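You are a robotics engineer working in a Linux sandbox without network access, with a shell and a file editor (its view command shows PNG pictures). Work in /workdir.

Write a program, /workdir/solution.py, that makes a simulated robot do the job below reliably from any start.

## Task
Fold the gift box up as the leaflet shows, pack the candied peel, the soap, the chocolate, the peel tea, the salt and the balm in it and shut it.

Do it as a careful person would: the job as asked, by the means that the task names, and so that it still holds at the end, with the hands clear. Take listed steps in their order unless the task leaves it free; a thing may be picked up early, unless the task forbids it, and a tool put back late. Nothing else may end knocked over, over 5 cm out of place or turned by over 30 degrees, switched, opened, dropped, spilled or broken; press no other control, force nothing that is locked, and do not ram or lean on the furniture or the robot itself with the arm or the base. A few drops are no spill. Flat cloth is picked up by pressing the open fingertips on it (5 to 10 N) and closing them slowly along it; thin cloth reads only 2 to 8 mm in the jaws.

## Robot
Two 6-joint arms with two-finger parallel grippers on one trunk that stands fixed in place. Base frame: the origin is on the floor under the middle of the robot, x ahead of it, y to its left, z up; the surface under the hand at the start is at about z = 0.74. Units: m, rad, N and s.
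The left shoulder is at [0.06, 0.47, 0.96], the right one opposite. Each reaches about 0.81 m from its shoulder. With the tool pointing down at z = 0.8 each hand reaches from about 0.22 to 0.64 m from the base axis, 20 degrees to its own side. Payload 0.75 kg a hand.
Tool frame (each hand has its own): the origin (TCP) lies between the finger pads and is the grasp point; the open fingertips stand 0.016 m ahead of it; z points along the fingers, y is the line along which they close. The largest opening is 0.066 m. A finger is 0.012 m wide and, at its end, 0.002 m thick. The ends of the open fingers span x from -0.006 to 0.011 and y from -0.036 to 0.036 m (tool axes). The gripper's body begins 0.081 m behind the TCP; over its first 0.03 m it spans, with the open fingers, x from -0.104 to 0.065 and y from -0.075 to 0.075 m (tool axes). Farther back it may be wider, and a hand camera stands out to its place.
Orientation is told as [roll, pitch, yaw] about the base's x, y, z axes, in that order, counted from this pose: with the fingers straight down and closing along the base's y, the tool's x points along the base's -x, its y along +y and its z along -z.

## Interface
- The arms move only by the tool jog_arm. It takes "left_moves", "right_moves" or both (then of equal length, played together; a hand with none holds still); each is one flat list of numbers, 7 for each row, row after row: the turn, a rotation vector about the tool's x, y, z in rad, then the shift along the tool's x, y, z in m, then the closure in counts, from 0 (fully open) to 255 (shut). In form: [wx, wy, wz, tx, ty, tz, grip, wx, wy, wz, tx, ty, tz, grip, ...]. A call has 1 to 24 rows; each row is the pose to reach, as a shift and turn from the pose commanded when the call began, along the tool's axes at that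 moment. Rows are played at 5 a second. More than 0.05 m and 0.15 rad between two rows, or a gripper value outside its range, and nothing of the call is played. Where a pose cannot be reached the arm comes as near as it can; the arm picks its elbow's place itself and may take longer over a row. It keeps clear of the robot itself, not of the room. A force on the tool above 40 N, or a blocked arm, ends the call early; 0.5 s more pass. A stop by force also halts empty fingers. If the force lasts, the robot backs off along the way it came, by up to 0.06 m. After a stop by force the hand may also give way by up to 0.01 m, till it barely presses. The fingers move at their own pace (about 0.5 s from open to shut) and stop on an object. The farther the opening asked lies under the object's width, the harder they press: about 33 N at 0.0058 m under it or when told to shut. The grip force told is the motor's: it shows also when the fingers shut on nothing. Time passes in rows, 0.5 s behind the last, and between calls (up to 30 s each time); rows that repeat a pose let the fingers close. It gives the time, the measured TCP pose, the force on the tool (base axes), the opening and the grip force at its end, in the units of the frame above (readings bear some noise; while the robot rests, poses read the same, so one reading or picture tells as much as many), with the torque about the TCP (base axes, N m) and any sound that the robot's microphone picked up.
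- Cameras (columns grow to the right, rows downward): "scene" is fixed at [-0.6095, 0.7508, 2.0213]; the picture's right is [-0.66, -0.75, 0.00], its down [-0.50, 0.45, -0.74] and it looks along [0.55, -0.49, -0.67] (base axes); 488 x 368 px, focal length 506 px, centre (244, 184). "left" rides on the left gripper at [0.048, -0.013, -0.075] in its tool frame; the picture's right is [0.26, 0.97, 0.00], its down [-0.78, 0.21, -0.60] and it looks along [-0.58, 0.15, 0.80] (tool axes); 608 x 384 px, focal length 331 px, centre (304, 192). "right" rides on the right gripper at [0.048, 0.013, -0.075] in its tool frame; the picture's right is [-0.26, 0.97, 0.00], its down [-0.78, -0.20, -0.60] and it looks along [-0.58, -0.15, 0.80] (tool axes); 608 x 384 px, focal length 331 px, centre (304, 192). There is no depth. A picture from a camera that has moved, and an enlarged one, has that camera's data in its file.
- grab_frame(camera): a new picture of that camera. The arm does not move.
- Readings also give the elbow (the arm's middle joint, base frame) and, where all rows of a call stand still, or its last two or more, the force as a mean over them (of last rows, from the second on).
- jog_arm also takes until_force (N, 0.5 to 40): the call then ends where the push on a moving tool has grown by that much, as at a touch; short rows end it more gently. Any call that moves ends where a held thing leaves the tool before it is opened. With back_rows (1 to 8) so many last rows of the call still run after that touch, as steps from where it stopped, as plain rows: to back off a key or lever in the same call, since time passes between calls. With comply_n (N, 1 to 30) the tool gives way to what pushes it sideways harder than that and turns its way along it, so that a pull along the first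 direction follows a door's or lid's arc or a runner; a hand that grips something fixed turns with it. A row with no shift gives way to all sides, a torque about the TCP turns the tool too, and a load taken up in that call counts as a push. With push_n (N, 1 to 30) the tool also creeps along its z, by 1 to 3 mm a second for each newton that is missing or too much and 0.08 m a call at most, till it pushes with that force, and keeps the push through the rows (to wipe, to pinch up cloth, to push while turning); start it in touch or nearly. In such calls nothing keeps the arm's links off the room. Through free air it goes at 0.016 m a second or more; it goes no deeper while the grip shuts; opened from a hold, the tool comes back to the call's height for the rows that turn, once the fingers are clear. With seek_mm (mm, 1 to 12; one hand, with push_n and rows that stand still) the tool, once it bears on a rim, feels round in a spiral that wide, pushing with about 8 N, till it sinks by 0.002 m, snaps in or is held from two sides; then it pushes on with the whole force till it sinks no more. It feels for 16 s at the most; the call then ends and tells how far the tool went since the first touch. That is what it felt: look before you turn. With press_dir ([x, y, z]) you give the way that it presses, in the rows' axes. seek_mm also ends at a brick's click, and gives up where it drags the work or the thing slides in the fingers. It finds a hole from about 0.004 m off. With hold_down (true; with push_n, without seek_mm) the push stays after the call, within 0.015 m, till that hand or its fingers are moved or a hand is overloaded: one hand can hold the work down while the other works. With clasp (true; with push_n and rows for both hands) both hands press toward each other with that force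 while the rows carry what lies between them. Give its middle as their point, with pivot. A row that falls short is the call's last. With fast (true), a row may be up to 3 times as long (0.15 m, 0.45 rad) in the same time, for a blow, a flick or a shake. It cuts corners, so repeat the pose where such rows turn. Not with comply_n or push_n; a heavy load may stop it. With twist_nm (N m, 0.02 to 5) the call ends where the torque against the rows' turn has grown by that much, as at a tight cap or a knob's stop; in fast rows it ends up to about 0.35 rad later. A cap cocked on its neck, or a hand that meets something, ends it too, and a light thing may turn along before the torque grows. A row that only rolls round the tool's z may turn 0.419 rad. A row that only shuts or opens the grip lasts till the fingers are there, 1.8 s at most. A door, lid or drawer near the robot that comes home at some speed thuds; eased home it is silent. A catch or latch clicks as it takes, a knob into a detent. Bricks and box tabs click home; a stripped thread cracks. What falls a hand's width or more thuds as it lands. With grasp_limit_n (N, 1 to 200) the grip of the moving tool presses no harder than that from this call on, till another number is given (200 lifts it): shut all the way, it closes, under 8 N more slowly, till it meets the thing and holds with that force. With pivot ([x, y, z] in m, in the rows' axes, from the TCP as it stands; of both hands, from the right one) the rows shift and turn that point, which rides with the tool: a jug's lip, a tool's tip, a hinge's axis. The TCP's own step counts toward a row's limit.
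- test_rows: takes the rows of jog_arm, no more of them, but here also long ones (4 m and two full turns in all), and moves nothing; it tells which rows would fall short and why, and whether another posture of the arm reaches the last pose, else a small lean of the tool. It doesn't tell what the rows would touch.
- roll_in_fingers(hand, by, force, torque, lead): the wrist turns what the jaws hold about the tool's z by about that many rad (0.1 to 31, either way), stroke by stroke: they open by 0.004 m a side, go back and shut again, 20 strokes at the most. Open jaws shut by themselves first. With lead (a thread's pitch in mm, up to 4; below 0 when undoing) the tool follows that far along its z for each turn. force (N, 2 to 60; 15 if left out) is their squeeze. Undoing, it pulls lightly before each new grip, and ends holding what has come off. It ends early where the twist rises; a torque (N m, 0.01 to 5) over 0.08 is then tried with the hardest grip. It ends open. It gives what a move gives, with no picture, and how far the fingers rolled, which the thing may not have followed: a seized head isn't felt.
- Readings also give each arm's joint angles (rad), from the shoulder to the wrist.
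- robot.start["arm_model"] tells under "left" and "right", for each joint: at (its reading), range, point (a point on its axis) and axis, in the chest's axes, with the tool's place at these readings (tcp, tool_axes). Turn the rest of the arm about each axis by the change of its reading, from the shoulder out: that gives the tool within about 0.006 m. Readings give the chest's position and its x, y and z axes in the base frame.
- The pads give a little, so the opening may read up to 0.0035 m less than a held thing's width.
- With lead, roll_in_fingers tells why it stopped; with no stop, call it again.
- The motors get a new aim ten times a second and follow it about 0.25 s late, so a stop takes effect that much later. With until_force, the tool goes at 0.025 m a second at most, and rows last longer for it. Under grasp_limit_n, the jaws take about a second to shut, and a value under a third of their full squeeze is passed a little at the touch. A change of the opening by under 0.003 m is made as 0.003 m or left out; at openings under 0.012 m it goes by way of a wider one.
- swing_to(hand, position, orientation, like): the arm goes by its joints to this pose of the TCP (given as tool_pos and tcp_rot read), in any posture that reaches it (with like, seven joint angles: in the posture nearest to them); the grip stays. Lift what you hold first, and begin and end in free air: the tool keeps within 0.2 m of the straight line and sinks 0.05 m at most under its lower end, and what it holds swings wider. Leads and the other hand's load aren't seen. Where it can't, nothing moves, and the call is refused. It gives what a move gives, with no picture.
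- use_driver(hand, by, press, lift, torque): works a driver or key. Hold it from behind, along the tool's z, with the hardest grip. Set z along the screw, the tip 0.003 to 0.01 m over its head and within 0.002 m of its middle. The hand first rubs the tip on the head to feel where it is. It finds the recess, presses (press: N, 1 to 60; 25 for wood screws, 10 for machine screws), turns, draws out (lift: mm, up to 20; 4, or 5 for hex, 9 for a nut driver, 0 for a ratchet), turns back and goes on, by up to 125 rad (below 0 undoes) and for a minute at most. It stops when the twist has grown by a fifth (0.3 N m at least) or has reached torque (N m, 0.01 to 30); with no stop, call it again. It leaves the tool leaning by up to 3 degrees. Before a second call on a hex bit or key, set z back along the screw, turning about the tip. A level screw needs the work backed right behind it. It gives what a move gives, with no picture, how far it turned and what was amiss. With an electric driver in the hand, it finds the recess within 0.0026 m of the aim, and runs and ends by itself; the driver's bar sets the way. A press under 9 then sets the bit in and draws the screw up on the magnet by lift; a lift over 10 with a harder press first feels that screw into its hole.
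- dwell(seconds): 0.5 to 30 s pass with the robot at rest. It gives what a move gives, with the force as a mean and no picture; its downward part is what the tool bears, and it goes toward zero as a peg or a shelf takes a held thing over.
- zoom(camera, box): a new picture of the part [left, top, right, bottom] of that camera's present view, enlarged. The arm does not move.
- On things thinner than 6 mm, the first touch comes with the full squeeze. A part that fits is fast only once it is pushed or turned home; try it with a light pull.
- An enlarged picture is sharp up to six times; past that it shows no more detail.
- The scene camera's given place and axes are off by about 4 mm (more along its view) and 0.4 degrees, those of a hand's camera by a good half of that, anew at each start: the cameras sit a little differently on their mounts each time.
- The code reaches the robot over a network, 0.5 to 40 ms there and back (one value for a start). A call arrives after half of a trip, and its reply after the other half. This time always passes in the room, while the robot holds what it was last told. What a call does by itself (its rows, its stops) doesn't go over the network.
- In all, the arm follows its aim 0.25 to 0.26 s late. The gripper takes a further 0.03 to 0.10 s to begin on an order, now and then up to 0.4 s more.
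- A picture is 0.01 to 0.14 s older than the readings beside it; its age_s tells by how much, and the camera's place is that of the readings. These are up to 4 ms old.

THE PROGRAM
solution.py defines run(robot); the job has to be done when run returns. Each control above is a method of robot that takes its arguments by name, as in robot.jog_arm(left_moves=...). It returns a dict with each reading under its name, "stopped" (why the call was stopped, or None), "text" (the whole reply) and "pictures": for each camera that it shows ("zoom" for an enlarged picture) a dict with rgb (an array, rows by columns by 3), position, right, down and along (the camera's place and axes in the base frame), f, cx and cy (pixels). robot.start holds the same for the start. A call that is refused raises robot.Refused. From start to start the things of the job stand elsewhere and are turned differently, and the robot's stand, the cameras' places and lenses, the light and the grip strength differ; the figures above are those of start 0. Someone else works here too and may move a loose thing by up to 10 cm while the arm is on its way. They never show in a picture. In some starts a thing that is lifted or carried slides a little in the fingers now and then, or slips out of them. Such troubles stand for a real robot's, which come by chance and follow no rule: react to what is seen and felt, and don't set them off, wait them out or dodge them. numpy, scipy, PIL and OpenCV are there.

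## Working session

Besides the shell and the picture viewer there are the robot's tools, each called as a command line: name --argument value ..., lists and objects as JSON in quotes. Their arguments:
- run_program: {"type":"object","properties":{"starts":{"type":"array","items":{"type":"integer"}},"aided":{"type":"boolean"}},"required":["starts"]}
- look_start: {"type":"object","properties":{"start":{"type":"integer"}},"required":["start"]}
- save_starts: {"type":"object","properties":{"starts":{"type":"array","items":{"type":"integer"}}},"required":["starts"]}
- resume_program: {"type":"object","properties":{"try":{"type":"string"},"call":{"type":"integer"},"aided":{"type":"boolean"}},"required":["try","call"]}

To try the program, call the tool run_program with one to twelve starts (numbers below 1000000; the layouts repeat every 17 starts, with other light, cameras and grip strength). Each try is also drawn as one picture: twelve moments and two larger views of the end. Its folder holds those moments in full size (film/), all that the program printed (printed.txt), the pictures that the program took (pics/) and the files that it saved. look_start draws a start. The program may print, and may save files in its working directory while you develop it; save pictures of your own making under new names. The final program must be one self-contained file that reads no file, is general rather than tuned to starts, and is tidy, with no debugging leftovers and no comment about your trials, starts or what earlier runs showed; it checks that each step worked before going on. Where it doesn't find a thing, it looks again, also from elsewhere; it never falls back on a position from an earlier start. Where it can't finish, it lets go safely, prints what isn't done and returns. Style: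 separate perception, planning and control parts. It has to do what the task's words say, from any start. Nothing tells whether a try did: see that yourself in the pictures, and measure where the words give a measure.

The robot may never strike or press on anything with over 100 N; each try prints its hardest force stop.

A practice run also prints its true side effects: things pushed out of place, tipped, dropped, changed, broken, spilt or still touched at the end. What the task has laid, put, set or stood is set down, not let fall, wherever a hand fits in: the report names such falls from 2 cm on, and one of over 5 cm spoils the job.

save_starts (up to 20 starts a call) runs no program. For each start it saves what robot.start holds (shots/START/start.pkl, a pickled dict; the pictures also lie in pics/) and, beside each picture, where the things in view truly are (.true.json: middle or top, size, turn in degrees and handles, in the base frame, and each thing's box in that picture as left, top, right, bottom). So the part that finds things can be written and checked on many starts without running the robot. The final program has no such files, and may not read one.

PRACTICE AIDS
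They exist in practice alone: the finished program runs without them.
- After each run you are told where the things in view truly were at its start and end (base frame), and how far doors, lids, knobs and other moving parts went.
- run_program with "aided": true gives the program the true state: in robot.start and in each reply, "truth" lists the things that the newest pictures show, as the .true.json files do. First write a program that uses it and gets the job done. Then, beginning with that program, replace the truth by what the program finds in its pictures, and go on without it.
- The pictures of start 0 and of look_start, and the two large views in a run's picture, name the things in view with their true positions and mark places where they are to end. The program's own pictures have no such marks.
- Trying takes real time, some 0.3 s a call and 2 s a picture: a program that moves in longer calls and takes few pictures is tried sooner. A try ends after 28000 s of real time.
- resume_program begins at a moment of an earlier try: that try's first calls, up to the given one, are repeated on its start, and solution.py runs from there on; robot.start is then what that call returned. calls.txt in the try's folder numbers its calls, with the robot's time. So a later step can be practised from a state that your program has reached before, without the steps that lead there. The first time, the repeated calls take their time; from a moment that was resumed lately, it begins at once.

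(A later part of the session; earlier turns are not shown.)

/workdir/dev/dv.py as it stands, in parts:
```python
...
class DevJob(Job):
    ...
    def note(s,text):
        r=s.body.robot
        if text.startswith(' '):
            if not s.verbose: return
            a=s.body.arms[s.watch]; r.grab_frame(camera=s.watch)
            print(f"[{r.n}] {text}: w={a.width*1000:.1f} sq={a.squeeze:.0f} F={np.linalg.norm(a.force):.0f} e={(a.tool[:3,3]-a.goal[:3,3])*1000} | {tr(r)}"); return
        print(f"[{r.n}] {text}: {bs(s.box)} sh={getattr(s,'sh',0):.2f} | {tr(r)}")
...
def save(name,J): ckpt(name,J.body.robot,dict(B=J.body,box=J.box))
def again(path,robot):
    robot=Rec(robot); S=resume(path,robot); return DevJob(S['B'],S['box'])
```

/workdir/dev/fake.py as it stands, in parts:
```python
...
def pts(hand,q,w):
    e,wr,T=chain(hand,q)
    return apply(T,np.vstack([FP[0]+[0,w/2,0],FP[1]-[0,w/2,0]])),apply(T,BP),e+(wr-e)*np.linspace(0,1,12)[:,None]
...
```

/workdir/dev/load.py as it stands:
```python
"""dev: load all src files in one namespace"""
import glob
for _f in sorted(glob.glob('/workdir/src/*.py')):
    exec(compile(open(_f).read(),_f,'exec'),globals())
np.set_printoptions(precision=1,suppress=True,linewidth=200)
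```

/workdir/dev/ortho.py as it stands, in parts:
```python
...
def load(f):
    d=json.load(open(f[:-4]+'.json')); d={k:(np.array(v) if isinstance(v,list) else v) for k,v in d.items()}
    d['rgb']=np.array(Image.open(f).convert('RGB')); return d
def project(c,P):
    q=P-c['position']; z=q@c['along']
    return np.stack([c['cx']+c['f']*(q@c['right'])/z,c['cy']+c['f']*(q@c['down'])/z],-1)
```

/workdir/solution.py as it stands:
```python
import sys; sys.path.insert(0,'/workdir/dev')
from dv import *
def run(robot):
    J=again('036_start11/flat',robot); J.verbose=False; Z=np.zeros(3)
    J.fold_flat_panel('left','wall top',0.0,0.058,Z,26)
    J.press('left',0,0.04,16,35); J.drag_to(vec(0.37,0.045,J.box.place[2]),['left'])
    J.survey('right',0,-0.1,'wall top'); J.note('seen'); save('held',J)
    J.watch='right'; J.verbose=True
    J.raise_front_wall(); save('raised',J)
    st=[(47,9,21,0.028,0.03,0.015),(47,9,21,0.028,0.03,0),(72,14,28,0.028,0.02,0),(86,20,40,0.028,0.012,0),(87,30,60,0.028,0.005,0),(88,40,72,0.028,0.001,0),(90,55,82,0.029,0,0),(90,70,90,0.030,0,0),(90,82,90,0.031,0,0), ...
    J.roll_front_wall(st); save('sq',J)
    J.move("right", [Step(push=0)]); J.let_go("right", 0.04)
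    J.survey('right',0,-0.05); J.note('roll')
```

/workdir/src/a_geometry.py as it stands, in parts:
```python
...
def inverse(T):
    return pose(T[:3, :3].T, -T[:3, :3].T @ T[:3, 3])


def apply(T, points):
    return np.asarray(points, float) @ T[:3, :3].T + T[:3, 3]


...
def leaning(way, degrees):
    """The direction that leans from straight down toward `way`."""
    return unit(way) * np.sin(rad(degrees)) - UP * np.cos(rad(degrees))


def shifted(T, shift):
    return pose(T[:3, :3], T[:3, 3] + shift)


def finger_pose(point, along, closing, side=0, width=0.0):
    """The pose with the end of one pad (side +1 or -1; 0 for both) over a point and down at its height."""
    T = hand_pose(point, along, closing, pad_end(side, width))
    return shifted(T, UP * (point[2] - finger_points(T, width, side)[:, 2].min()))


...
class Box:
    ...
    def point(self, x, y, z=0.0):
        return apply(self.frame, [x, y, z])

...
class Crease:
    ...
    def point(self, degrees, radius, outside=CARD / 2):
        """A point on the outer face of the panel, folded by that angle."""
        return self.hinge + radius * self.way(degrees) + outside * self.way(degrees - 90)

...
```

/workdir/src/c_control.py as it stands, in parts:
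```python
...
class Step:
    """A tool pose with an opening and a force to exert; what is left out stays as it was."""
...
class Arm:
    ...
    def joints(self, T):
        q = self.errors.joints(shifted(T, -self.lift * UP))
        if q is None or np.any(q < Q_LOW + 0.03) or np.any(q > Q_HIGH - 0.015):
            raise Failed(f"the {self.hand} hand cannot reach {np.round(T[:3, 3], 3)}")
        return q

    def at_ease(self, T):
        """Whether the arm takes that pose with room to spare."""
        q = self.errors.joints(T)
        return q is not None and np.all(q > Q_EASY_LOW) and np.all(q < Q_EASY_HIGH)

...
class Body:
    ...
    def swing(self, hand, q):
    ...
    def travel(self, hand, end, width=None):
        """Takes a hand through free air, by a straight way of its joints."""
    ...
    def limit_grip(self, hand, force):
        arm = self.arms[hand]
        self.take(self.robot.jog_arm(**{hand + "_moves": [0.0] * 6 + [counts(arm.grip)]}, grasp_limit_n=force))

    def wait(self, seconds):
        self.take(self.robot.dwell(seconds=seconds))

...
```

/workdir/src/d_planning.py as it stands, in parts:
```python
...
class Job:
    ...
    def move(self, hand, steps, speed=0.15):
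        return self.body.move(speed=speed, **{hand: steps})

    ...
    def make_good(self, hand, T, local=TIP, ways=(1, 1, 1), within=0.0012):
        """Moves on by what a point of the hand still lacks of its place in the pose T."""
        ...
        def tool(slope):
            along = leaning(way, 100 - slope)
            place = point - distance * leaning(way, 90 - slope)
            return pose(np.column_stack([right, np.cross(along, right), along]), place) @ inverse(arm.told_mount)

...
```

View /workdir/m.png

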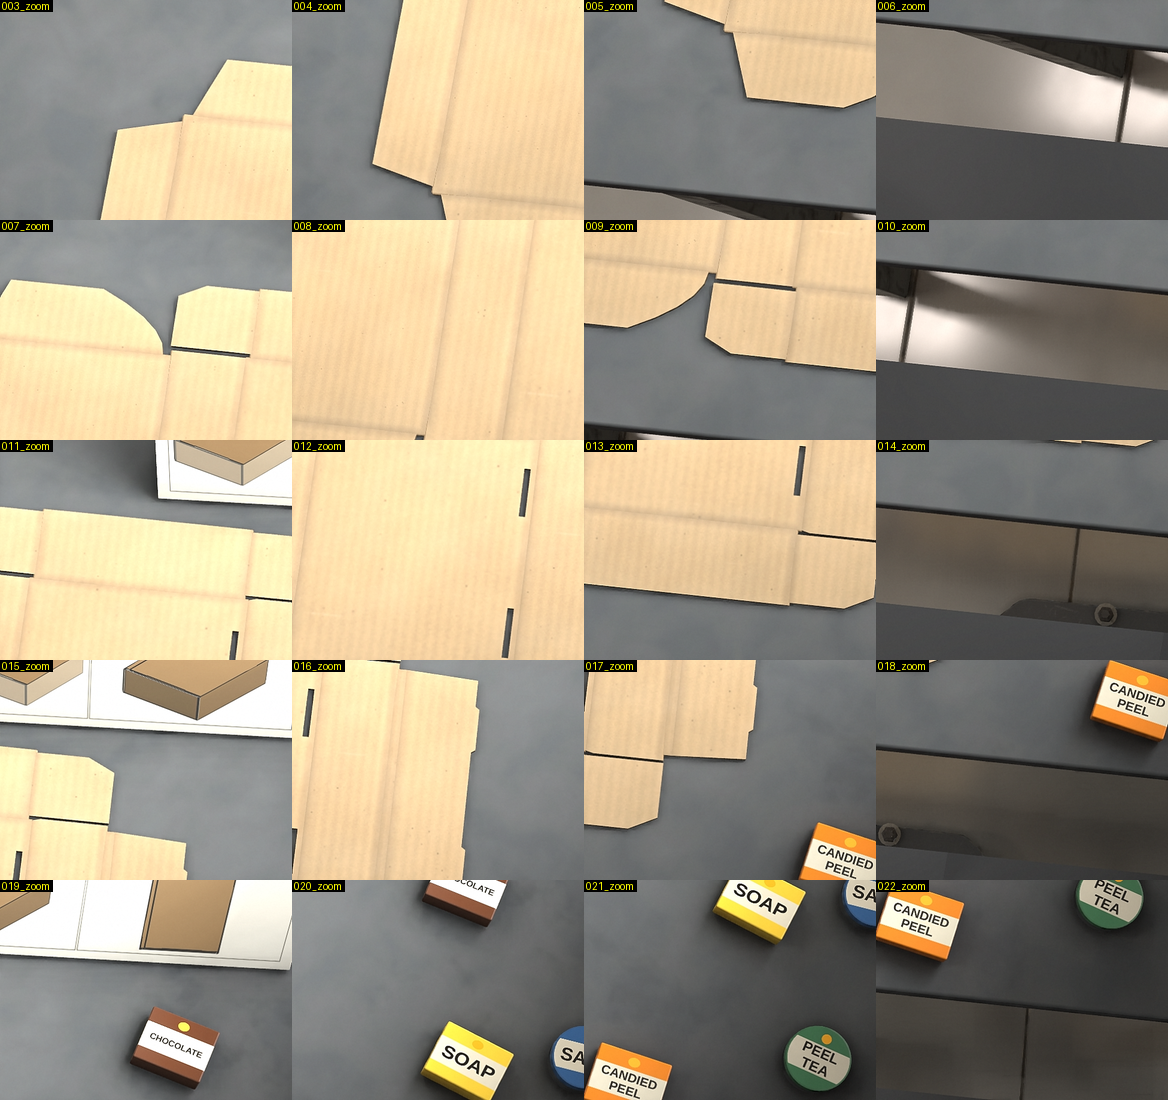

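```bash
cd /workdir && for r in 031 032 033; do echo "=== $r"; cat runs/${r}_start11/solution.py | tail -n +3 | cut -c1-260; cat runs/${r}_start11/printed.txt | cut -c1-230 | head -40; done
```

```text
=== 031
def run(robot):
    J=again('029_start11/rolled',robot); J.watch='right'
    J.box=Box([0.371,0.040,0.01],J.box.angles)
    st=[(52,32,72,0.028,0.015,0.02),(52,32,72,0.028,0,0.012),(70,32,72,0.028,0,0.006),(88,35,75,0.028,0,0),(90,50,85,0.029,0,0),(90,70,90,0.030,0,0),(90,82,90,0.031,0,0),(90,90,90,0.032,0,0)]
    J.roll_front_wall(st); save('sq',J)
    arm=J.arms['right']; T=arm.goal
    for a in (-5,-10,-15,-20):
        c=apply(T,TIP); R=turn(J.box.way(1,0)*rad(a))
        J.move('right',[pose(R,c-R@c)@T],0.02); J.note(f'  tilt {a}')
    J.move('right',[T],0.03); J.note('  back')
    J.move("right", [Step(push=0)]); J.let_go("right", 0.04)
    J.survey('right',0,-0.05); J.note('roll'); save('rolled',J)
[634]   ready: w=65.9 sq=0 F=3 e=[2.8 4.9 8.2] | box [0.371, 0.042, 0.742] y1 t0 RS=79 LS=80 RBE=75 LBE=76 RFE=79 LFE=80 FW=52 WT=32 IW=72
[636]   formed (52, 32, 72): w=52.9 sq=0 F=8 e=[5.  5.1 9.9] | box [0.371, 0.042, 0.742] y1 t0 RS=79 LS=80 RBE=75 LBE=76 RFE=79 LFE=80 FW=52 WT=32 IW=72
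[638]   formed (70, 32, 72): w=50.0 sq=0 F=8 e=[ 3.3  5.2 11.4] | box [0.37, 0.059, 0.742] y1 t0 RS=79 LS=80 RBE=75 LBE=76 RFE=79 LFE=80 FW=52 WT=32 IW=72
[640]   formed (88, 35, 75): w=41.2 sq=0 F=6 e=[ 2.7  6.8 13.3] | box [0.37, 0.078, 0.742] y1 t0 RS=79 LS=80 RBE=75 LBE=76 RFE=79 LFE=80 FW=52 WT=32 IW=72
[642]   formed (90, 50, 85): w=33.4 sq=6 F=9 e=[ 3.2 13.4 21.6] | box [0.37, 0.08, 0.741] y1 t0 RS=78 LS=79 RBE=75 LBE=76 RFE=92 LFE=89 FW=62 WT=31 IW=75
[644]   formed (90, 70, 90): w=20.2 sq=3 F=15 e=[ 4.1 19.  30.3] | box [0.37, 0.081, 0.741] y1 t0 RS=80 LS=80 RBE=75 LBE=76 RFE=101 LFE=97 FW=68 WT=29 IW=77
[646]   formed (90, 82, 90): w=12.2 sq=0 F=18 e=[ 4.5 18.5 33.7] | box [0.37, 0.081, 0.742] y1 t0 RS=80 LS=81 RBE=75 LBE=76 RFE=91 LFE=88 FW=61 WT=33 IW=75
[648]   formed (90, 90, 90): w=7.6 sq=0 F=16 e=[ 4.3 15.7 34.5] | box [0.37, 0.081, 0.742] y1 t0 RS=82 LS=82 RBE=75 RFE=81 LFE=81 FW=53 WT=35 IW=75
[651]   squeezed: w=0.0 sq=19 F=4 e=[2.  3.9 9.8] | box [0.368, 0.094, 0.742] y1 t0 RS=79 LS=80 RBE=75 RFE=74 LFE=80 FW=16 WT=36 IW=87
CKPT sq 651
[653]   tilt -5: w=0.0 sq=19 F=14 e=[4.3 1.1 6.5] | box [0.369, 0.1, 0.742] y1 t0 RS=79 LS=80 RBE=75 LBE=76 RFE=74 LFE=80 FW=19 IW=76
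[655]   tilt -10: w=0.0 sq=18 F=15 e=[4.5 1.6 6.3] | box [0.369, 0.101, 0.742] y1 t0 RS=79 LS=80 RBE=75 LBE=76 RFE=74 LFE=80 FW=20 IW=75
[657]   tilt -15: w=0.0 sq=18 F=17 e=[4.7 2.9 6.3] | box [0.369, 0.103, 0.742] y1 t0 RS=79 LS=80 RBE=75 LBE=76 RFE=74 LFE=80 FW=26 IW=76
Traceback (most recent call last):
  File "solution.py", line 11, in run
    J.move('right',[pose(R,c-R@c)@T],0.02); J.note(f'  tilt {a}')
    ~~~~~~^^^^^^^^^^^^^^^^^^^^^^^^^^^^^^^^
  File "/workdir/src/d_planning.py", line 33, in move
    return self.body.move(speed=speed, **{hand: steps})
           ~~~~~~~~~~~~~~^^^^^^^^^^^^^^^^^^^^^^^^^^^^^^
  File "/workdir/src/c_control.py", line 182, in move
    plan[hand] += [(self.arms[hand].joints(step.tool), step) for step in steps]
                    ~~~~~~~~~~~~~~~~~~~~~~^^^^^^^^^^^
  File "/workdir/src/c_control.py", line 99, in joints
    raise Failed(f"the {self.hand} hand cannot reach {np.round(T[:3, 3], 3)}")
load.Failed: the right hand cannot reach [ 0.4 -0.   0.8]
=== 032
def run(robot):
    J=again('029_start11/rolled',robot); J.watch='right'
    J.box=Box([0.371,0.040,0.01],J.box.angles)
    J.arms['right'].adrift=True; J.arms['left'].halted(); J.move('left',[Step(push=-16*UP)]); print(J.arms['left'].force)
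    st=[(52,32,72,0.028,0.015,0.02),(52,32,72,0.028,0,0.012),(70,32,72,0.028,0,0.006),(88,35,75,0.028,0,0),(90,50,85,0.029,0,0),(90,70,90,0.030,0,0),(90,82,90,0.031,0,0),(90,90,90,0.032,0,0)]
    J.roll_front_wall(st); save('sq',J)
    arm=J.arms['right']; T=arm.goal
    for a in (-5,-10):
        c=apply(T,TIP); R=turn(J.box.way(1,0)*rad(a))
        J.move('right',[pose(R,c-R@c)@T],0.02); J.note(f'  tilt {a}')
    J.move('right',[T],0.03); J.note('  back')
    J.move("right", [Step(push=0)]); J.let_go("right", 0.04)
    J.survey('right',0,-0.05); J.note('roll'); save('rolled',J)
[ 0.2 -4.1 17.7]
[634]   ready: w=65.9 sq=0 F=7 e=[ 0.1 -0.1 -0.5] | box [0.37, 0.044, 0.741] y1 t0 RS=79 LS=80 RBE=75 LBE=76 RFE=79 LFE=80 FW=52 WT=32 IW=72
[636]   formed (52, 32, 72): w=52.9 sq=0 F=8 e=[1.4 0.5 0.2] | box [0.37, 0.044, 0.741] y1 t0 RS=79 LS=80 RBE=75 LBE=76 RFE=79 LFE=80 FW=52 WT=32 IW=72
[638]   formed (70, 32, 72): w=47.5 sq=0 F=9 e=[0.6 0.8 0. ] | box [0.37, 0.044, 0.741] y1 t0 RS=78 LS=80 RBE=75 LBE=76 RFE=80 LFE=81 FW=56 WT=32 IW=73
  STOP 639 stopped in row 8 (right hand): the held thing left the tool; the commanded pose is now the measured one
[641]   formed (88, 35, 75): w=41.2 sq=1 F=3 e=[5.5 1.4 7.3] | box [0.371, 0.046, 0.741] y2 t0 RS=80 LS=81 RBE=75 LBE=76 RFE=88 LFE=88 FW=83 WT=28 IW=72
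  STOP 642 stopped in row 8 (right hand): the held thing left the tool; the commanded pose is now the measured one
[644]   formed (90, 50, 85): w=31.1 sq=2 F=11 e=[5.5 3.8 7.5] | box [0.371, 0.047, 0.741] y2 t0 RS=83 LS=83 RBE=75 LBE=76 RFE=90 LFE=90 FW=88 WT=32 IW=93
[646]   formed (90, 70, 90): w=23.3 sq=14 F=10 e=[ 5.6  6.6 11. ] | box [0.371, 0.047, 0.741] y2 t0 RS=84 LS=84 RBE=75 LBE=76 RFE=90 LFE=90 FW=89 WT=34 IW=106
[648]   formed (90, 82, 90): w=16.8 sq=13 F=10 e=[ 5.5  6.6 10.8] | box [0.371, 0.047, 0.741] y2 t0 RS=86 LS=86 LBE=76 RFE=90 LFE=90 FW=89 WT=45 IW=112
[650]   formed (90, 90, 90): w=10.3 sq=8 F=15 e=[ 5.7  6.  10.1] | box [0.371, 0.047, 0.741] y2 t0 RS=88 LS=88 LBE=76 RFE=90 LFE=90 FW=90 WT=54 IW=121
[653]   squeezed: w=8.4 sq=24 F=19 e=[5.8 5.2 9.2] | box [0.371, 0.047, 0.741] y2 t0 RS=88 LS=88 LBE=76 RFE=90 LFE=90 FW=90 WT=59 IW=120
CKPT sq 653
[655]   tilt -5: w=9.2 sq=25 F=13 e=[5.8 4.9 8.9] | box [0.371, 0.047, 0.741] y2 t0 RS=88 LS=88 LBE=76 RFE=90 LFE=90 FW=90 WT=60 IW=119
[657]   tilt -10: w=11.1 sq=24 F=15 e=[6.  4.3 8.5] | box [0.371, 0.047, 0.741] y2 t0 RS=88 LS=88 LBE=76 RFE=90 LFE=90 FW=90 WT=60 IW=119
[659]   back: w=8.4 sq=25 F=18 e=[5.4 4.9 7.4] | box [0.371, 0.046, 0.741] y1 t0 RS=88 LS=88 LBE=76 RFE=90 LFE=90 FW=90 WT=60 IW=119
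[667] roll: (379.9,16.4,1.3) RS=90 LS=90 RBE=75 LBE=75 RFE=90 LFE=90 FW=90 WT=90 IW=90 sh=0.68 | box [0.371, 0.046, 0.741] y1 t0 RS=79 LS=80 RBE=75 LBE=76 RFE=79 LFE=80 FW=52 WT=34 IW=72
CKPT rolled 667
=== 033
def run(robot):
    J=again('032_start11/sq',robot); J.watch='right'
    J.box=Box([0.371,0.043,0.03],J.box.angles); box=J.box; L=J.arms['left']; R=J.arms['right']
    J.body.limit_grip('right',8); J.move('right',[Step(R.tool,0.0,-3*UP)]*3); J.note('  loose')
    az,lean,roll=-30,35,0
    T=finger_pose(box.point(-0.072,-0.078,0.06),leaning(vec(np.cos(rad(az)),np.sin(rad(az)),0),lean),vec(np.cos(rad(roll)),np.sin(rad(roll)),0))
    far=shifted(T,vec(0.02,0.09,0.03))
    J.move('left',[Step(L.tool,push=0),shifted(L.tool,vec(0,0.02,0.08))]); J.body.swing('left',L.aim); J.body.travel('left',L.joints(far),0)
    near=shifted(T,0.012*UP)
    J.move('left',[near],0.05); J.make_good('left',near); J.note('  near'); J.body.robot.grab_frame(camera='left')
    J.move('left',[shifted(L.goal,-0.012*UP)],0.03)
    for f in (4,8,12,16,20,24):
        J.move('left',[Step(push=-f*UP)]*3); J.note(f'  press {f} {apply(inverse(box.frame),apply(L.tool,TIP))*1000} {L.force}')
    J.body.robot.grab_frame(camera='left')
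    J.body.limit_grip('right',30); J.move('right',[Step(width=0)]*5); J.note('  squeeze')
    J.move('left',[Step(push=0),shifted(L.goal,0.015*UP),far],0.05); J.note('  off')
    J.park('left')
    J.move("right", [Step(push=0)]); J.let_go("right", 0.04)
    J.survey('right',0,-0.05); J.note('roll'); save('rolled',J)
[656]   loose: w=8.8 sq=9 F=1 e=[-0.1  0.1  0.1] | box [0.371, 0.047, 0.741] y2 t0 RS=88 LS=88 LBE=76 RFE=90 LFE=90 FW=90 WT=60 IW=119
[661]   near: w=8.8 sq=8 F=11 e=[-0.   0.4  0.1] | box [0.372, 0.047, 0.741] y1 t0 RS=88 LS=88 LBE=76 RFE=90 LFE=90 FW=90 WT=60 IW=119
[665]   press 4 [-70.9 -78.9  61.5] [-0.1 -2.6  4.4]: w=8.8 sq=9 F=12 e=[-0.   0.4  0.1] | box [0.372, 0.047, 0.741] y1 t0 RS=88 LS=88 LBE=76 LFE=90 FW=90 WT=60 IW=119
[667]   press 8 [-70.9 -78.8  61.3] [1.3 1.1 8.8]: w=8.8 sq=8 F=12 e=[0.1 0.4 0.1] | box [0.372, 0.047, 0.741] y1 t0 RS=88 LS=88 LBE=76 LFE=90 FW=90 WT=60 IW=119
[669]   press 12 [-70.9 -78.8  61.2] [ 1.5 -4.7 11.2]: w=8.8 sq=8 F=11 e=[ 0.1  0.4 -0. ] | box [0.372, 0.047, 0.741] y1 t0 RS=88 LS=88 LBE=76 LFE=90 FW=90 WT=61 IW=119
[671]   press 16 [-70.9 -78.8  61.2] [ 2.1 -4.6 14.4]: w=8.8 sq=8 F=12 e=[ 0.1  0.4 -0. ] | box [0.372, 0.047, 0.741] y1 t0 RS=88 LS=88 LBE=76 LFE=90 FW=90 WT=61 IW=119
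[673]   press 20 [-70.9 -78.7  61.1] [ 2.5 -3.4 14.9]: w=8.8 sq=8 F=12 e=[ 0.1  0.4 -0. ] | box [0.372, 0.047, 0.741] y1 t0 RS=88 LS=88 LBE=76 LFE=90 FW=90 WT=61 IW=119
[675]   press 24 [-70.9 -78.7  61.1] [ 2.3 -3.8 14.2]: w=8.8 sq=8 F=12 e=[ 0.1  0.4 -0. ] | box [0.372, 0.047, 0.741] y1 t0 RS=88 LS=88 LBE=76 LFE=90 FW=90 WT=61 IW=119
[679]   squeeze: w=8.4 sq=24 F=3 e=[-0.   0.4 -0. ] | box [0.372, 0.047, 0.741] y1 t0 RS=88 LS=88 LBE=76 LFE=90 FW=90 WT=61 IW=119
[681]   off: w=8.4 sq=24 F=3 e=[-0.   0.4  0.1] | box [0.372, 0.047, 0.741] y1 t0 RS=88 LS=88 LBE=76 LFE=90 FW=90 WT=61 IW=119
[691] roll: (379.5,45.9,2.5) RS=90 LS=90 RBE=75 LBE=75 RFE=90 LFE=90 FW=90 WT=90 IW=90 sh=0.52 | box [0.372, 0.046, 0.742] y1 t0 RS=79 LS=80 LBE=76 LFE=80 FW=52 WT=35 IW=73
CKPT rolled 691
```

```bash
cd /workdir && cat runs/037_start11/printed.txt | cut -c1-200 | tail -25; grep -n "formed\|squeez\|ready\|raised\|gripped" runs/029_start11/printed.txt runs/030_start11/printed.txt | cut -d: -f3- | cut -c1-200; python3 -c "import mujoco" 
```

```text
[111] wall top 24: (386.5,191.8,3.0)  sh=1.00 | box [0.387, 0.195, 0.742] y3 t0 WT=2 IW=-1
[138] wall top 24: (385.7,201.9,2.5) WT=2 sh=1.00 | box [0.386, 0.205, 0.742] y3 t0 WT=3 IW=-1
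[163] wall top 24: (387.2,213.7,2.1) WT=15 sh=1.00 | box [0.387, 0.216, 0.742] y2 t0 WT=9 IW=8
[177] wall top 33: (386.5,220.6,1.3) WT=24 sh=1.00 | box [0.386, 0.223, 0.742] y2 t0 WT=13 IW=13
  STOP 185 stopped in row 22 (left hand): the held thing left the tool; the commanded pose is now the measured one
[194] wall top 40: (384.8,232.3,0.6) WT=32 sh=0.99 | box [0.384, 0.235, 0.742] y1 t0 WT=15 IW=19
[208] seen: (364.3,38.2,3.4) WT=32 sh=0.98 | box [0.365, 0.041, 0.741] y4 t0 WT=15 IW=18
CKPT held 208
[214]   gripped: w=4.2 sq=24 F=9 e=[ 0.4  1.9 -0.7] | box [0.365, 0.041, 0.741] y4 t0 WT=12 IW=17
[221]   raised: w=2.1 sq=20 F=7 e=[ 2.3 -3.9 -4.3] | box [0.364, 0.042, 0.742] y3 t0 RBE=1 LBE=1 FW=88 WT=10 IW=9
CKPT raised 224
[228]   ready: w=65.9 sq=0 F=7 e=[-0.2  1.4 -0. ] | box [0.364, 0.042, 0.741] y3 t0 RBE=1 LBE=1 FW=49 WT=12 IW=14
[230]   formed (47, 9, 21): w=65.9 sq=0 F=6 e=[ 1.3 -0.9 -1.7] | box [0.364, 0.042, 0.741] y3 t0 RBE=1 LBE=1 FW=49 WT=12 IW=14
[232]   formed (72, 14, 28): w=65.9 sq=0 F=8 e=[0.6 0.9 0.8] | box [0.364, 0.042, 0.741] y3 t0 RBE=1 LBE=1 FW=73 WT=17 IW=20
[234]   formed (86, 20, 40): w=65.9 sq=0 F=8 e=[1.2 1.  2.6] | box [0.364, 0.042, 0.741] y3 t0 RBE=1 LBE=1 FW=90 WT=20 IW=23
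[236]   formed (87, 30, 60): w=52.5 sq=1 F=1 e=[1.2 5.6 6.9] | box [0.364, 0.042, 0.741] y3 t0 RBE=1 LBE=1 FW=96 WT=28 IW=32
[238]   formed (88, 40, 72): w=40.9 sq=2 F=4 e=[ 0.9 10.1 13.2] | box [0.364, 0.042, 0.741] y3 t0 RBE=1 LBE=1 FW=101 WT=30 IW=35
[240]   formed (90, 55, 82): w=30.9 sq=4 F=10 e=[ 0.4 15.9 16.1] | box [0.364, 0.042, 0.741] y3 t0 RBE=1 LBE=1 FW=109 WT=36 IW=39
[242]   formed (90, 70, 90): w=21.8 sq=9 F=11 e=[-0.1 20.8 21.3] | box [0.364, 0.042, 0.741] y3 t0 RBE=1 LBE=1 FW=112 WT=42 IW=40
[244]   formed (90, 82, 90): w=14.3 sq=7 F=12 e=[-0.4 22.  21.1] | box [0.364, 0.042, 0.741] y3 t0 RBE=1 LBE=1 FW=114 WT=72 IW=33
[246]   formed (90, 90, 90): w=12.8 sq=13 F=17 e=[-0.3 19.7 23.5] | box [0.364, 0.042, 0.741] y3 t0 RBE=1 LBE=1 FW=108 WT=89 IW=32
[249]   squeezed: w=8.8 sq=24 F=21 e=[ 0.  16.8 23.7] | box [0.364, 0.042, 0.741] y3 t0 RBE=1 LBE=1 FW=107 WT=114 IW=14
CKPT sq 249
[256] roll: (370.4,25.1,3.5) RS=90 LS=90 RFE=90 LFE=90 FW=90 WT=90 IW=90 sh=0.73 | box [0.364, 0.042, 0.741] y3 t0 RBE=1 LBE=1 FW=65 WT=67 IW=19
[566]   gripped: w=2.9 sq=20 F=9 e=[ 0.4  0.3 -0.7] | box [0.37, 0.045, 0.741] y0 t0 RS=78 LS=80 RBE=75 LBE=76 LFE=75 WT=9 IW=26
[573]   raised: w=2.7 sq=20 F=4 e=[ 9.5 -7.7  2.1] | box [0.37, 0.045, 0.741] y0 t0 RS=74 LS=76 RBE=75 LBE=76 LFE=88 FW=84 WT=10 IW=16
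CKPT raised 579
[585]   ready: w=65.9 sq=0 F=9 e=[ 1.4 -1.7 -1. ] | box [0.37, 0.045, 0.741] y0 t0 RS=74 LS=76 RBE=75 LBE=76 RFE=79 FW=47 WT=9 IW=21
[587]   formed (75, 40, 50): w=65.9 sq=0 F=9 e=[-0.3  0.3  0.6] | box [0.37, 0.045, 0.741] y0 t0 RS=74 RBE=75 LBE=76 RFE=82 LFE=83 FW=69 WT=15 IW=32
[589]   formed (90, 60, 45): w=50.6 sq=0 F=9 e=[0.  1.3 1.1] | box [0.37, 0.045, 0.741] y0 t0 RS=74 RBE=75 LBE=76 RFE=92 LFE=90 FW=87 WT=20 IW=41
[595]   formed (90, 90, 30): w=51.2 sq=4 F=12 e=[ 2.8 17.4 20.7] | box [0.37, 0.045, 0.741] y0 t0 RS=77 RBE=75 LBE=76 RFE=97 LFE=95 FW=88 WT=20 IW=68
[601]   formed (90, 115, 22): w=46.2 sq=2 F=23 e=[ 6.  19.1 32. ] | box [0.37, 0.045, 0.741] y0 t0 RS=81 RBE=75 LBE=76 RFE=93 LFE=93 FW=91 WT=14 IW=93
[607]   formed (90, 135, 15): w=37.0 sq=4 F=17 e=[ 9.2 18.7 28.8] | box [0.37, 0.045, 0.741] y0 t0 RS=83 RBE=75 LBE=76 RFE=89 LFE=89 FW=89 WT=27 IW=104
[613]   formed (90, 155, 8): w=26.2 sq=4 F=14 e=[ 7.6 13.5 23.5] | box [0.372, 0.048, 0.741] y1 t0 RS=85 RBE=75 LBE=76 RFE=90 LFE=90 FW=89 WT=26 IW=113
[619]   formed (90, 175, 2): w=14.5 sq=5 F=13 e=[ 5.9 25.3 37.7] | box [0.371, 0.046, 0.742] y1 t0 RS=87 RBE=75 LBE=76 RFE=90 LFE=90 FW=90 WT=44 IW=122
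[622]   squeezed: w=9.0 sq=17 F=10 e=[ 5.4 21.6 35.2] | box [0.37, 0.044, 0.742] y1 t0 RS=88 RBE=75 LBE=76 RFE=90 LFE=90 FW=90 WT=59 IW=120
[583]   ready: w=65.9 sq=0 F=6 e=[ 0.3 -0.8 -1.1] | box [0.37, 0.045, 0.741] y0 t0 RS=74 LS=76 RBE=75 LBE=76 RFE=79 FW=47 WT=9 IW=21
[585]   formed (75, 42, 0.025, 0.01): w=65.9 sq=0 F=9 e=[1.7 0.2 0.5] | box [0.37, 0.045, 0.741] y0 t0 RS=74 RBE=75 LBE=76 RFE=84 LFE=84 FW=73 WT=15 IW=31
[587]   formed (90, 60, 0.027, 0.01): w=65.9 sq=0 F=11 e=[ 1.5 -0.2  2.5] | box [0.37, 0.045, 0.741] y0 t0 RS=74 RBE=75 LBE=76 RFE=97 LFE=95 FW=92 WT=16 IW=37
[589]   formed (90, 90, 0.031, 0.006): w=62.2 sq=0 F=11 e=[3.4 2.  7.2] | box [0.37, 0.045, 0.741] y0 t0 RS=75 RBE=75 LBE=76 RFE=108 LFE=109 FW=95 WT=24 IW=47
[591]   formed (90, 115, 0.033, 0.002): w=49.1 sq=1 F=31 e=[ 5.   5.  19.2] | box [0.371, 0.045, 0.741] y0 t0 RS=76 RBE=75 LBE=76 RFE=111 LFE=112 FW=95 WT=25 IW=50
[593]   formed (90, 135, 0.035, 0): w=41.6 sq=11 F=38 e=[ 5.7  8.  27.4] | box [0.371, 0.046, 0.741] y0 t0 RS=77 RBE=75 LBE=76 RFE=113 LFE=113 FW=95 WT=26 IW=55
[595]   formed (90, 155, 0.037, 0): w=41.4 sq=7 F=4 e=[ 0.4 -0.2 -0.5] | box [0.372, 0.047, 0.741] y0 t0 RS=79 RBE=75 LBE=76 RFE=110 LFE=110 FW=94 WT=25 IW=61
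[597]   formed (90, 170, 0.039, 0): w=21.8 sq=17 F=21 e=[10.3 20.5 42.2] | box [0.375, 0.058, 0.741] y1 t0 RS=79 RBE=75 LBE=76 RFE=104 LFE=104 FW=93 WT=20 IW=71
[599]   formed (90, 180, 0.042, 0): w=15.3 sq=14 F=22 e=[10.3 23.5 48.1] | box [0.375, 0.058, 0.741] y1 t0 RS=80 RBE=75 LBE=76 RFE=104 LFE=104 FW=93 WT=24 IW=67
[602]   squeezed: w=10.5 sq=24 F=31 e=[10.3 21.7 47.9] | box [0.375, 0.058, 0.741] y1 t0 RS=81 RBE=75 LBE=76 RFE=105 LFE=105 FW=92 WT=28 IW=66
```

```bash
cd /workdir && cat > /tmp/piv.py <<'E'
import json,glob,numpy as np,collections
P=collections.defaultdict(list)
for i in range(17):
    T={}
    for f in glob.glob(f'shots/{i}/pics/*.true.json'):
        d=json.load(open(f)); d=d if isinstance(d,list) else d['things']
        for t in d: T[t['name']]=t
    b=T['gift box']; c=np.array(b['centre']); 
    ax=[t for n,t in T.items() if 'axis' in t]
    a=np.radians(b['yaw']); R=np.array([[np.cos(a),np.sin(a),0],[-np.sin(a),np.cos(a),0],[0,0,1]])
    for n,t in T.items():
        if 'pivot' in t:
            P[n+' piv'].append(R@(np.array(t['pivot'])-c)); P[n+' cen'].append(R@(np.array(t['centre'])-c))
            if 'handles' in t: P[n+' han'].append(R@(np.array(t['handles'][0])-c))
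    P['inside'].append(R@(np.array(T['gift box inside']['top'])-c))
for n in sorted(P): v=np.array(P[n])*1000; print(n[9:],len(v),np.round(v.mean(0),2),np.round(v.std(0)/np.sqrt(len(v)),2))
E
python3 /tmp/piv.py
```

```text
back wall cen 17 [  0.14 109.39   0.  ] [0.1  0.12 0.  ]
back wall piv 17 [7.000e-02 8.165e+01 0.000e+00] [0.11 0.11 0.  ]
front wall cen 17 [  -0.23 -109.22    0.  ] [0.15 0.13 0.  ]
front wall piv 17 [-6.000e-02 -8.166e+01  0.000e+00] [0.12 0.08 0.  ]
inner wall cen 16 [  -0.43 -170.42    0.  ] [0.14 0.11 0.  ]
inner wall han 16 [  -0.43 -189.73    0.  ] [0.18 0.08 0.  ]
inner wall piv 16 [  -0.41 -143.21    0.  ] [0.15 0.09 0.  ]
left back ear cen 16 [-123.88  107.77    0.  ] [0.13 0.18 0.  ]
left back ear han 16 [-113.14  130.46    0.  ] [0.15 0.19 0.  ]
left back ear piv 16 [-124.59   78.48    0.  ] [0.08 0.17 0.  ]
left front ear cen 17 [-124.4  -107.33    0.  ] [0.11 0.16 0.  ]
left front ear han 17 [-113.45 -129.95    0.  ] [0.13 0.16 0.  ]
left front ear piv 17 [-124.95  -78.      0.  ] [0.12 0.17 0.  ]
left lid wing cen 6 [-112.68  217.06    0.  ] [0.32 0.31 0.  ]
left lid wing han 6 [-130.83  229.87    0.  ] [0.38 0.34 0.  ]
left lid wing piv 6 [-91.75 213.45   0.  ] [0.32 0.16 0.  ]
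left side cen 17 [-124.22    0.34    0.  ] [0.08 0.17 0.  ]
left side piv 17 [-96.67   0.18   0.  ] [0.06 0.14 0.  ]
lid cen 1 [  0.32 213.28   0.  ] [0. 0. 0.]
lid piv 1 [  0.18 136.18   0.  ] [0. 0. 0.]
right front ear cen 6 [ 123.9  -107.69    0.  ] [0.2  0.31 0.  ]
right front ear han 6 [ 119.6  -130.35    0.  ] [0.33 0.26 0.  ]
right front ear piv 6 [124.51 -78.29   0.  ] [0.19 0.35 0.  ]
right side cen 6 [123.84  -0.3    0.  ] [0.16 0.21 0.  ]
right side piv 6 [9.621e+01 1.000e-02 0.000e+00] [0.18 0.17 0.  ]
wall top cen 17 [  -0.33 -140.04    0.  ] [0.17 0.08 0.  ]
wall top piv 17 [  -0.42 -136.75    0.  ] [0.16 0.09 0.  ]
 17 [-0.05  1.68  2.  ] [0.08 0.12 0.  ]
```

```bash
cd /workdir && cat runs/004_start7/pics/016_zoom.json | cut -c1-600; echo; cat dev/ortho.py; grep -i "gift box" runs/004_start7/printed.txt | head -3; cat > /tmp/o.py <<'E'
import sys; sys.path.insert(0,'/workdir/dev')
from dv import *
import json
ims=[]
for n in (12,13,15,16,17):
    j=json.load(open(f'runs/004_start7/pics/{n:03d}_zoom.json')); print({k:j[k] for k in j if k in('f','cx','cy','position')})
E
python3 /tmp/o.py
```

```text
{"position": [0.146, -0.0995, 1.8242], "right": [0.1049, -0.9945, 0.0], "down": [-0.9777, -0.1032, -0.1829], "along": [0.1819, 0.0192, -0.9831], "f": 2584.1, "cx": 144.6, "cy": 476.2, "age_s": 0.095}

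import json,glob,numpy as np,cv2
from PIL import Image
def load(f):
    d=json.load(open(f[:-4]+'.json')); d={k:(np.array(v) if isinstance(v,list) else v) for k,v in d.items()}
    d['rgb']=np.array(Image.open(f).convert('RGB')); return d
def project(c,P):
    q=P-c['position']; z=q@c['along']
    return np.stack([c['cx']+c['f']*(q@c['right'])/z,c['cy']+c['f']*(q@c['down'])/z],-1)
40 60 ['gift box', 'candied peel', 'gift box inside', 'soap', 'chocolate', 'peel tea', 'salt', 'balm', 'gift box lid flap', 'gift box left lid wing', 'gift box inner wall', 'gift box lid', 'gift box wall top', 'gift box left front ear', 'gift box front wall']
40 105 ['gift box', 'candied peel', 'gift box inside', 'soap', 'chocolate', 'peel tea', 'salt', 'balm', 'gift box lid flap', 'gift box left lid wing', 'gift box inner wall', 'gift box lid', 'gift box wall top', 'gift box left front ear', 'gift box front wall']
40 150 ['gift box', 'candied peel', 'gift box inside', 'soap', 'chocolate', 'peel tea', 'salt', 'balm', 'gift box lid flap', 'gift box left lid wing', 'gift box inner wall', 'gift box lid', 'gift box wall top', 'gift box left front ear', 'gift box front wall']
{'position': [0.146, -0.0995, 1.8242], 'f': 2584.1, 'cx': 506.1, 'cy': 476.2}
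{'position': [0.146, -0.0995, 1.8242], 'f': 2584.1, 'cx': 506.1, 'cy': 205.1}
{'position': [0.146, -0.0995, 1.8242], 'f': 2584.1, 'cx': 144.6, 'cy': 747.3}
{'position': [0.146, -0.0995, 1.8242], 'f': 2584.1, 'cx': 144.6, 'cy': 476.2}
{'position': [0.146, -0.0995, 1.8242], 'f': 2584.1, 'cx': 144.6, 'cy': 205.1}
```

View /workdir/runs/004_start7/pics/016_zoom.png

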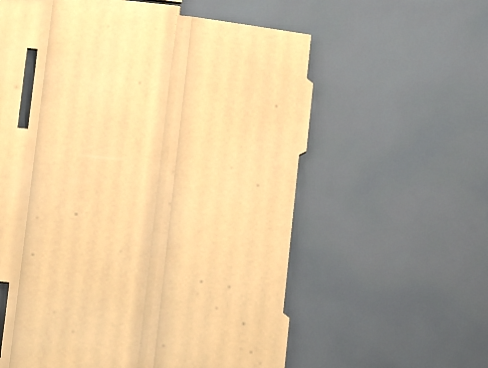

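```bash
cd /workdir && cat > /tmp/o.py <<'E'
import sys; sys.path.insert(0,'/workdir/dev')
from dv import *
import ortho
from scipy.ndimage import map_coordinates
C=[ortho.load(f'runs/004_start7/pics/{n:03d}_zoom.png') for n in (16,12,8,4,17,15)]
d=json.load(open('shots/7/pics/000_scene.true.json')); d=d if isinstance(d,list) else d['things']; b=d[0]; print(b)
def prof(box,X,Ys,ch=0):
    P=np.array([box.point(X,y,0.0013) for y in Ys]); out=np.full(len(Ys),np.nan)
    for c in C:
        uv=ortho.project(c,P)-0.5; ok=(uv[:,0]>1)&(uv[:,0]<486)&(uv[:,1]>1)&(uv[:,1]<366)&np.isnan(out)
        out[ok]=map_coordinates(c['rgb'][...,ch].astype(float),uv[ok].T[::-1],order=1)
    return out
box=Box([*b['centre'][:2],rad(b['yaw'])])
Ys=np.arange(0.36,-0.23,-0.0001)
def cross(p):
    m=np.nan_to_num(p)>175; i=np.where(m[1:]!=m[:-1])[0]; return np.round(Ys[i]*1000,1)
for X in np.arange(-0.08,0.09,0.01): print(round(X*1000),cross(prof(box,X,Ys)))
import matplotlib; matplotlib.use('Agg'); import matplotlib.pyplot as plt
fig,ax=plt.subplots(2,figsize=(12,7))
p=np.nanmean([prof(box,X,Ys,2) for X in np.arange(-0.005,0.02,0.0005)],0)
ax[0].plot(Ys*1000,p); ax[0].set_xlim(-155,-65); ax[0].set_ylim(150,200); ax[0].grid(); ax[1].plot(Ys*1000,p); ax[1].set_ylim(150,200); ax[1].set_xlim(60,150); ax[1].grid(); plt.savefig('m.png')
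E
python3 /tmp/o.py 2>&1 | grep -v Warn
```

```text
{'name': 'gift box', 'centre': [0.458, 0.067, 0.741], 'size': [0.193, 0.163, 0.003], 'yaw': 0.0, 'tilt': 0, 'foot_top_z': [0.74, 0.743], 'box': [158, 98, 229, 175]}
-80 [ 307.7    8.7  -80.3 -197.1]
-70 [ 334.2  -73.7  -78.3 -197. ]
-60 [ 334.2  -73.6  -78.3 -200.1]
-50 [ 334.2  -73.7  -78.4 -200.1]
-40 [ 334.3  -73.7  -78.5 -200.2]
-30 [ 334.3 -197.1]
-20 [ 334.2 -197.2]
-10 [ 334.2 -197.3]
0 [ 334.2 -197.3]
10 [ 334.2 -197.3]
20 [ 334.2 -197.4]
30 [ 334.2 -197.4]
40 [ 334.2  -74.   -78.6 -200.4]
50 [ 334.1  -73.9  -78.7 -200.5]
60 [ 253.8  -74.   -78.5 -200.5]
70 [ 159.   -74.   -78.7 -200.4]
80 [  64.3 -197.5]
Traceback (most recent call last):
  File "/tmp/o.py", line 18, in <module>
    import matplotlib; matplotlib.use('Agg'); import matplotlib.pyplot as plt
    ^^^^^^^^^^^^^^^^^
ModuleNotFoundError: No module named 'matplotlib'
```

```bash
cd /workdir && cat > /tmp/t.py <<'E'
import sys; sys.path.insert(0,'/workdir/dev')
from fake import *
n,S=pickle.load(open('/workdir/runs/032_start11/sq.pkl','rb')); B=S['B']; box=Box([0.371,0.043,0.03],S['box'].angles)
R=B.arms['right']; L=B.arms['left']
print(apply(inverse(box.frame),apply(R.tool,TIP))*1000, np.round(R.tool[:3,:3],2))
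PR=np.vstack(pts('right',R.q,R.width)[:2]); tree=cKDTree(PR)
for X in (-0.105,0.105):
 out=[]
 for az in range(-90,31,15):
  for lean in (0,10,20,30):
    for roll in range(0,360,90):
      T=finger_pose(box.point(X,0.03,0.045),leaning(vec(np.cos(rad(az)),np.sin(rad(az)),0),lean),vec(np.cos(rad(roll)),np.sin(rad(roll)),0))
      if not L.at_ease(T): continue
      P=pts('left',L.joints(T),0); A=np.vstack(P[:2])
      out.append((round(min(tree.query(A)[0].min(),np.maximum(A[:,0]-0.183,A[:,2]-0.835).min())*1000),az,lean,roll,np.round(L.joints(T),1)))
 for o in sorted(out,key=lambda o:-o[0])[:8]: print(X,o)
 print([o for o in out if o[1]==-90][:12])
E
python3 /tmp/t.py; grep -o '"now": [-0-9.]*' -rh runs/032_start11/ shots/0 | sort | uniq -c | head; tail -30 runs/033_start11/calls.txt | head -3
```

```text
[  4.6 -76.3  33.5] [[-1.  -0.   0. ]
 [-0.   1.  -0.1]
 [-0.  -0.1 -1. ]]
-0.105 (29, -60, 10, 270, array([ 1.1,  0.5,  1.8, -0.1,  0.7, -2. ]))
-0.105 (28, -45, 10, 270, array([ 1.1,  0.5,  1.8, -0.1,  0.7, -2. ]))
-0.105 (27, -90, 20, 270, array([ 1. ,  0.4,  2. ,  0.4,  0.5, -2.5]))
-0.105 (27, -15, 10, 180, array([ 1.2,  0.5,  1.8, -0.2,  0.8,  2.8]))
-0.105 (27, 0, 10, 180, array([ 1.2,  0.5,  1.8, -0.3,  0.8,  2.9]))
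-0.105 (26, -30, 10, 180, array([ 1.2,  0.5,  1.8, -0.2,  0.7,  2.8]))
-0.105 (26, -30, 10, 270, array([ 1.2,  0.5,  1.8, -0.2,  0.7, -1.9]))
-0.105 (26, -15, 10, 270, array([ 1.2,  0.5,  1.8, -0.2,  0.8, -1.9]))
[(9, -90, 0, 0, array([ 1.1,  0.6,  1.6, -0. ,  0.9, -0.5])), (2, -90, 0, 90, array([ 1.1,  0.6,  1.6, -0. ,  0.9,  1.1])), (10, -90, 0, 180, array([ 1.1,  0.6,  1.7, -0. ,  0.9,  2.6])), (20, -90, 0, 270, array([ 1.1,  0.6,  1.7, -0. ,  0.9, -2.1])), (11, -90, 10, 0, array([ 1.1,  0.5,  1.8,  0.1,  0.7, -0.6])), (10, -90, 10, 90, array([1.1, 0.5, 1.8, 0.1, 0.7, 0.9])), (12, -90, 10, 180, array([1.1, 0.5, 1.8, 0.1, 0.7, 2.5])), (21, -90, 10, 270, array([ 1.1,  0.5,  1.8,  0.1,  0.7, -2.2])), (19, -90, 20, 0, array([ 1. ,  0.4,  1.9,  0.3,  0.5, -0.9])), (18, -90, 20, 90, array([1. , 0.4, 1.9, 0.4, 0.5, 0.6])), (25, -90, 20, 180, array([1. , 0.4, 2. , 0.4, 0.5, 2.2])), (27, -90, 20, 270, array([ 1. ,  0.4,  2. ,  0.4,  0.5, -2.5]))]
0.105 (24, -90, 30, 0, array([ 0.6,  0.8,  1.4,  0.6,  0.8, -1.4]))
0.105 (24, -90, 30, 90, array([0.6, 0.8, 1.4, 0.6, 0.8, 0.2]))
0.105 (23, -90, 30, 180, array([0.6, 0.8, 1.4, 0.6, 0.8, 1.7]))
0.105 (21, -90, 20, 90, array([0.7, 0.8, 1.2, 0.3, 0.9, 0.4]))
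0.105 (18, -90, 10, 180, array([0.7, 0.9, 1.1, 0.1, 1.1, 2.2]))
0.105 (17, -90, 20, 180, array([0.7, 0.8, 1.3, 0.3, 0.9, 2. ]))
0.105 (15, -90, 10, 90, array([0.7, 0.9, 1.1, 0.1, 1.1, 0.6]))
0.105 (14, -75, 30, 180, array([0.6, 0.7, 1.5, 0.5, 0.6, 1.8]))
[(1, -90, 0, 0, array([ 0.8,  1. ,  0.8, -0. ,  1.3, -0.8])), (3, -90, 0, 90, array([ 0.8,  1. ,  0.8, -0. ,  1.3,  0.7])), (2, -90, 0, 180, array([ 0.8,  1. ,  0.9, -0. ,  1.3,  2.3])), (2, -90, 0, 270, array([ 0.8,  1. ,  0.9, -0. ,  1.3, -2.4])), (0, -90, 10, 0, array([ 0.7,  0.9,  1.1,  0.1,  1.1, -0.9])), (15, -90, 10, 90, array([0.7, 0.9, 1.1, 0.1, 1.1, 0.6])), (18, -90, 10, 180, array([0.7, 0.9, 1.1, 0.1, 1.1, 2.2])), (11, -90, 10, 270, array([ 0.7,  0.9,  1.1,  0.1,  1.1, -2.5])), (9, -90, 20, 0, array([ 0.7,  0.8,  1.2,  0.3,  0.9, -1.1])), (21, -90, 20, 90, array([0.7, 0.8, 1.2, 0.3, 0.9, 0.4])), (17, -90, 20, 180, array([0.7, 0.8, 1.3, 0.3, 0.9, 2. ])), (13, -90, 20, 270, array([ 0.7,  0.8,  1.3,  0.3,  0.9, -2.7]))]
     18 "now": -0.0
      6 "now": 0.0
662 987.1 s grab_frame
663 988.2 s jog_arm
664 989.4 s jog_arm
```

```bash
cd /workdir && sed -i "s/\['now'\]:.0f}\" for n in SHORT/['now']:g}\" for n in SHORT/" dev/dv.py && cat > solution.py <<'E'
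import sys; sys.path.insert(0,'/workdir/dev')
from dv import *
def run(robot):
    J=again('032_start11/sq',robot); J.watch='right'
    J.box=Box([0.371,0.043,0.03],J.box.angles); box=J.box; L=J.arms['left']; R=J.arms['right']
    J.body.limit_grip('right',14); J.move('right',[Step(R.tool,0.0,-10*UP)]*3); J.note('  loose')
    J.move('left',[Step(L.tool,push=0),shifted(L.tool,vec(0,0.02,0.08))]); J.body.swing('left',L.aim)
    def P(X,az,lean,roll): return finger_pose(box.point(X,0.03,0.047),leaning(vec(np.cos(rad(az)),np.sin(rad(az)),0),lean),vec(np.cos(rad(roll)),np.sin(rad(roll)),0))
    for s,o in ((-1,(-90,20,270)),(1,(-90,30,0))):
        T=P(s*0.118,*o); far=shifted(T,vec(0,0.08,0.05))
        J.body.travel('left',L.joints(far),0)
        J.move('left',[shifted(T,0.03*UP),T],0.08); J.make_good('left',T); J.note('  near')
        for X in (0.108,0.103,0.098,0.09,0.08):
            J.move('left',[P(s*X,*o)],0.02); J.note(f'  push {apply(inverse(box.frame),apply(L.tool,TIP))*1000} {L.force}')
        J.body.robot.grab_frame(camera='left')
        J.move('left',[T,shifted(T,0.03*UP),far],0.08); J.note('  off')
    save('in',J)
    J.body.limit_grip('right',7); J.move('right',[Step(R.tool,0.0,-3*UP)]*3); J.note('  loose')
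    J.move('right',[Step(push=-16*UP)]*5); J.note('  drag')
    J.body.wait(5); J.note('  drag')
E
```

```text
(no output)
```

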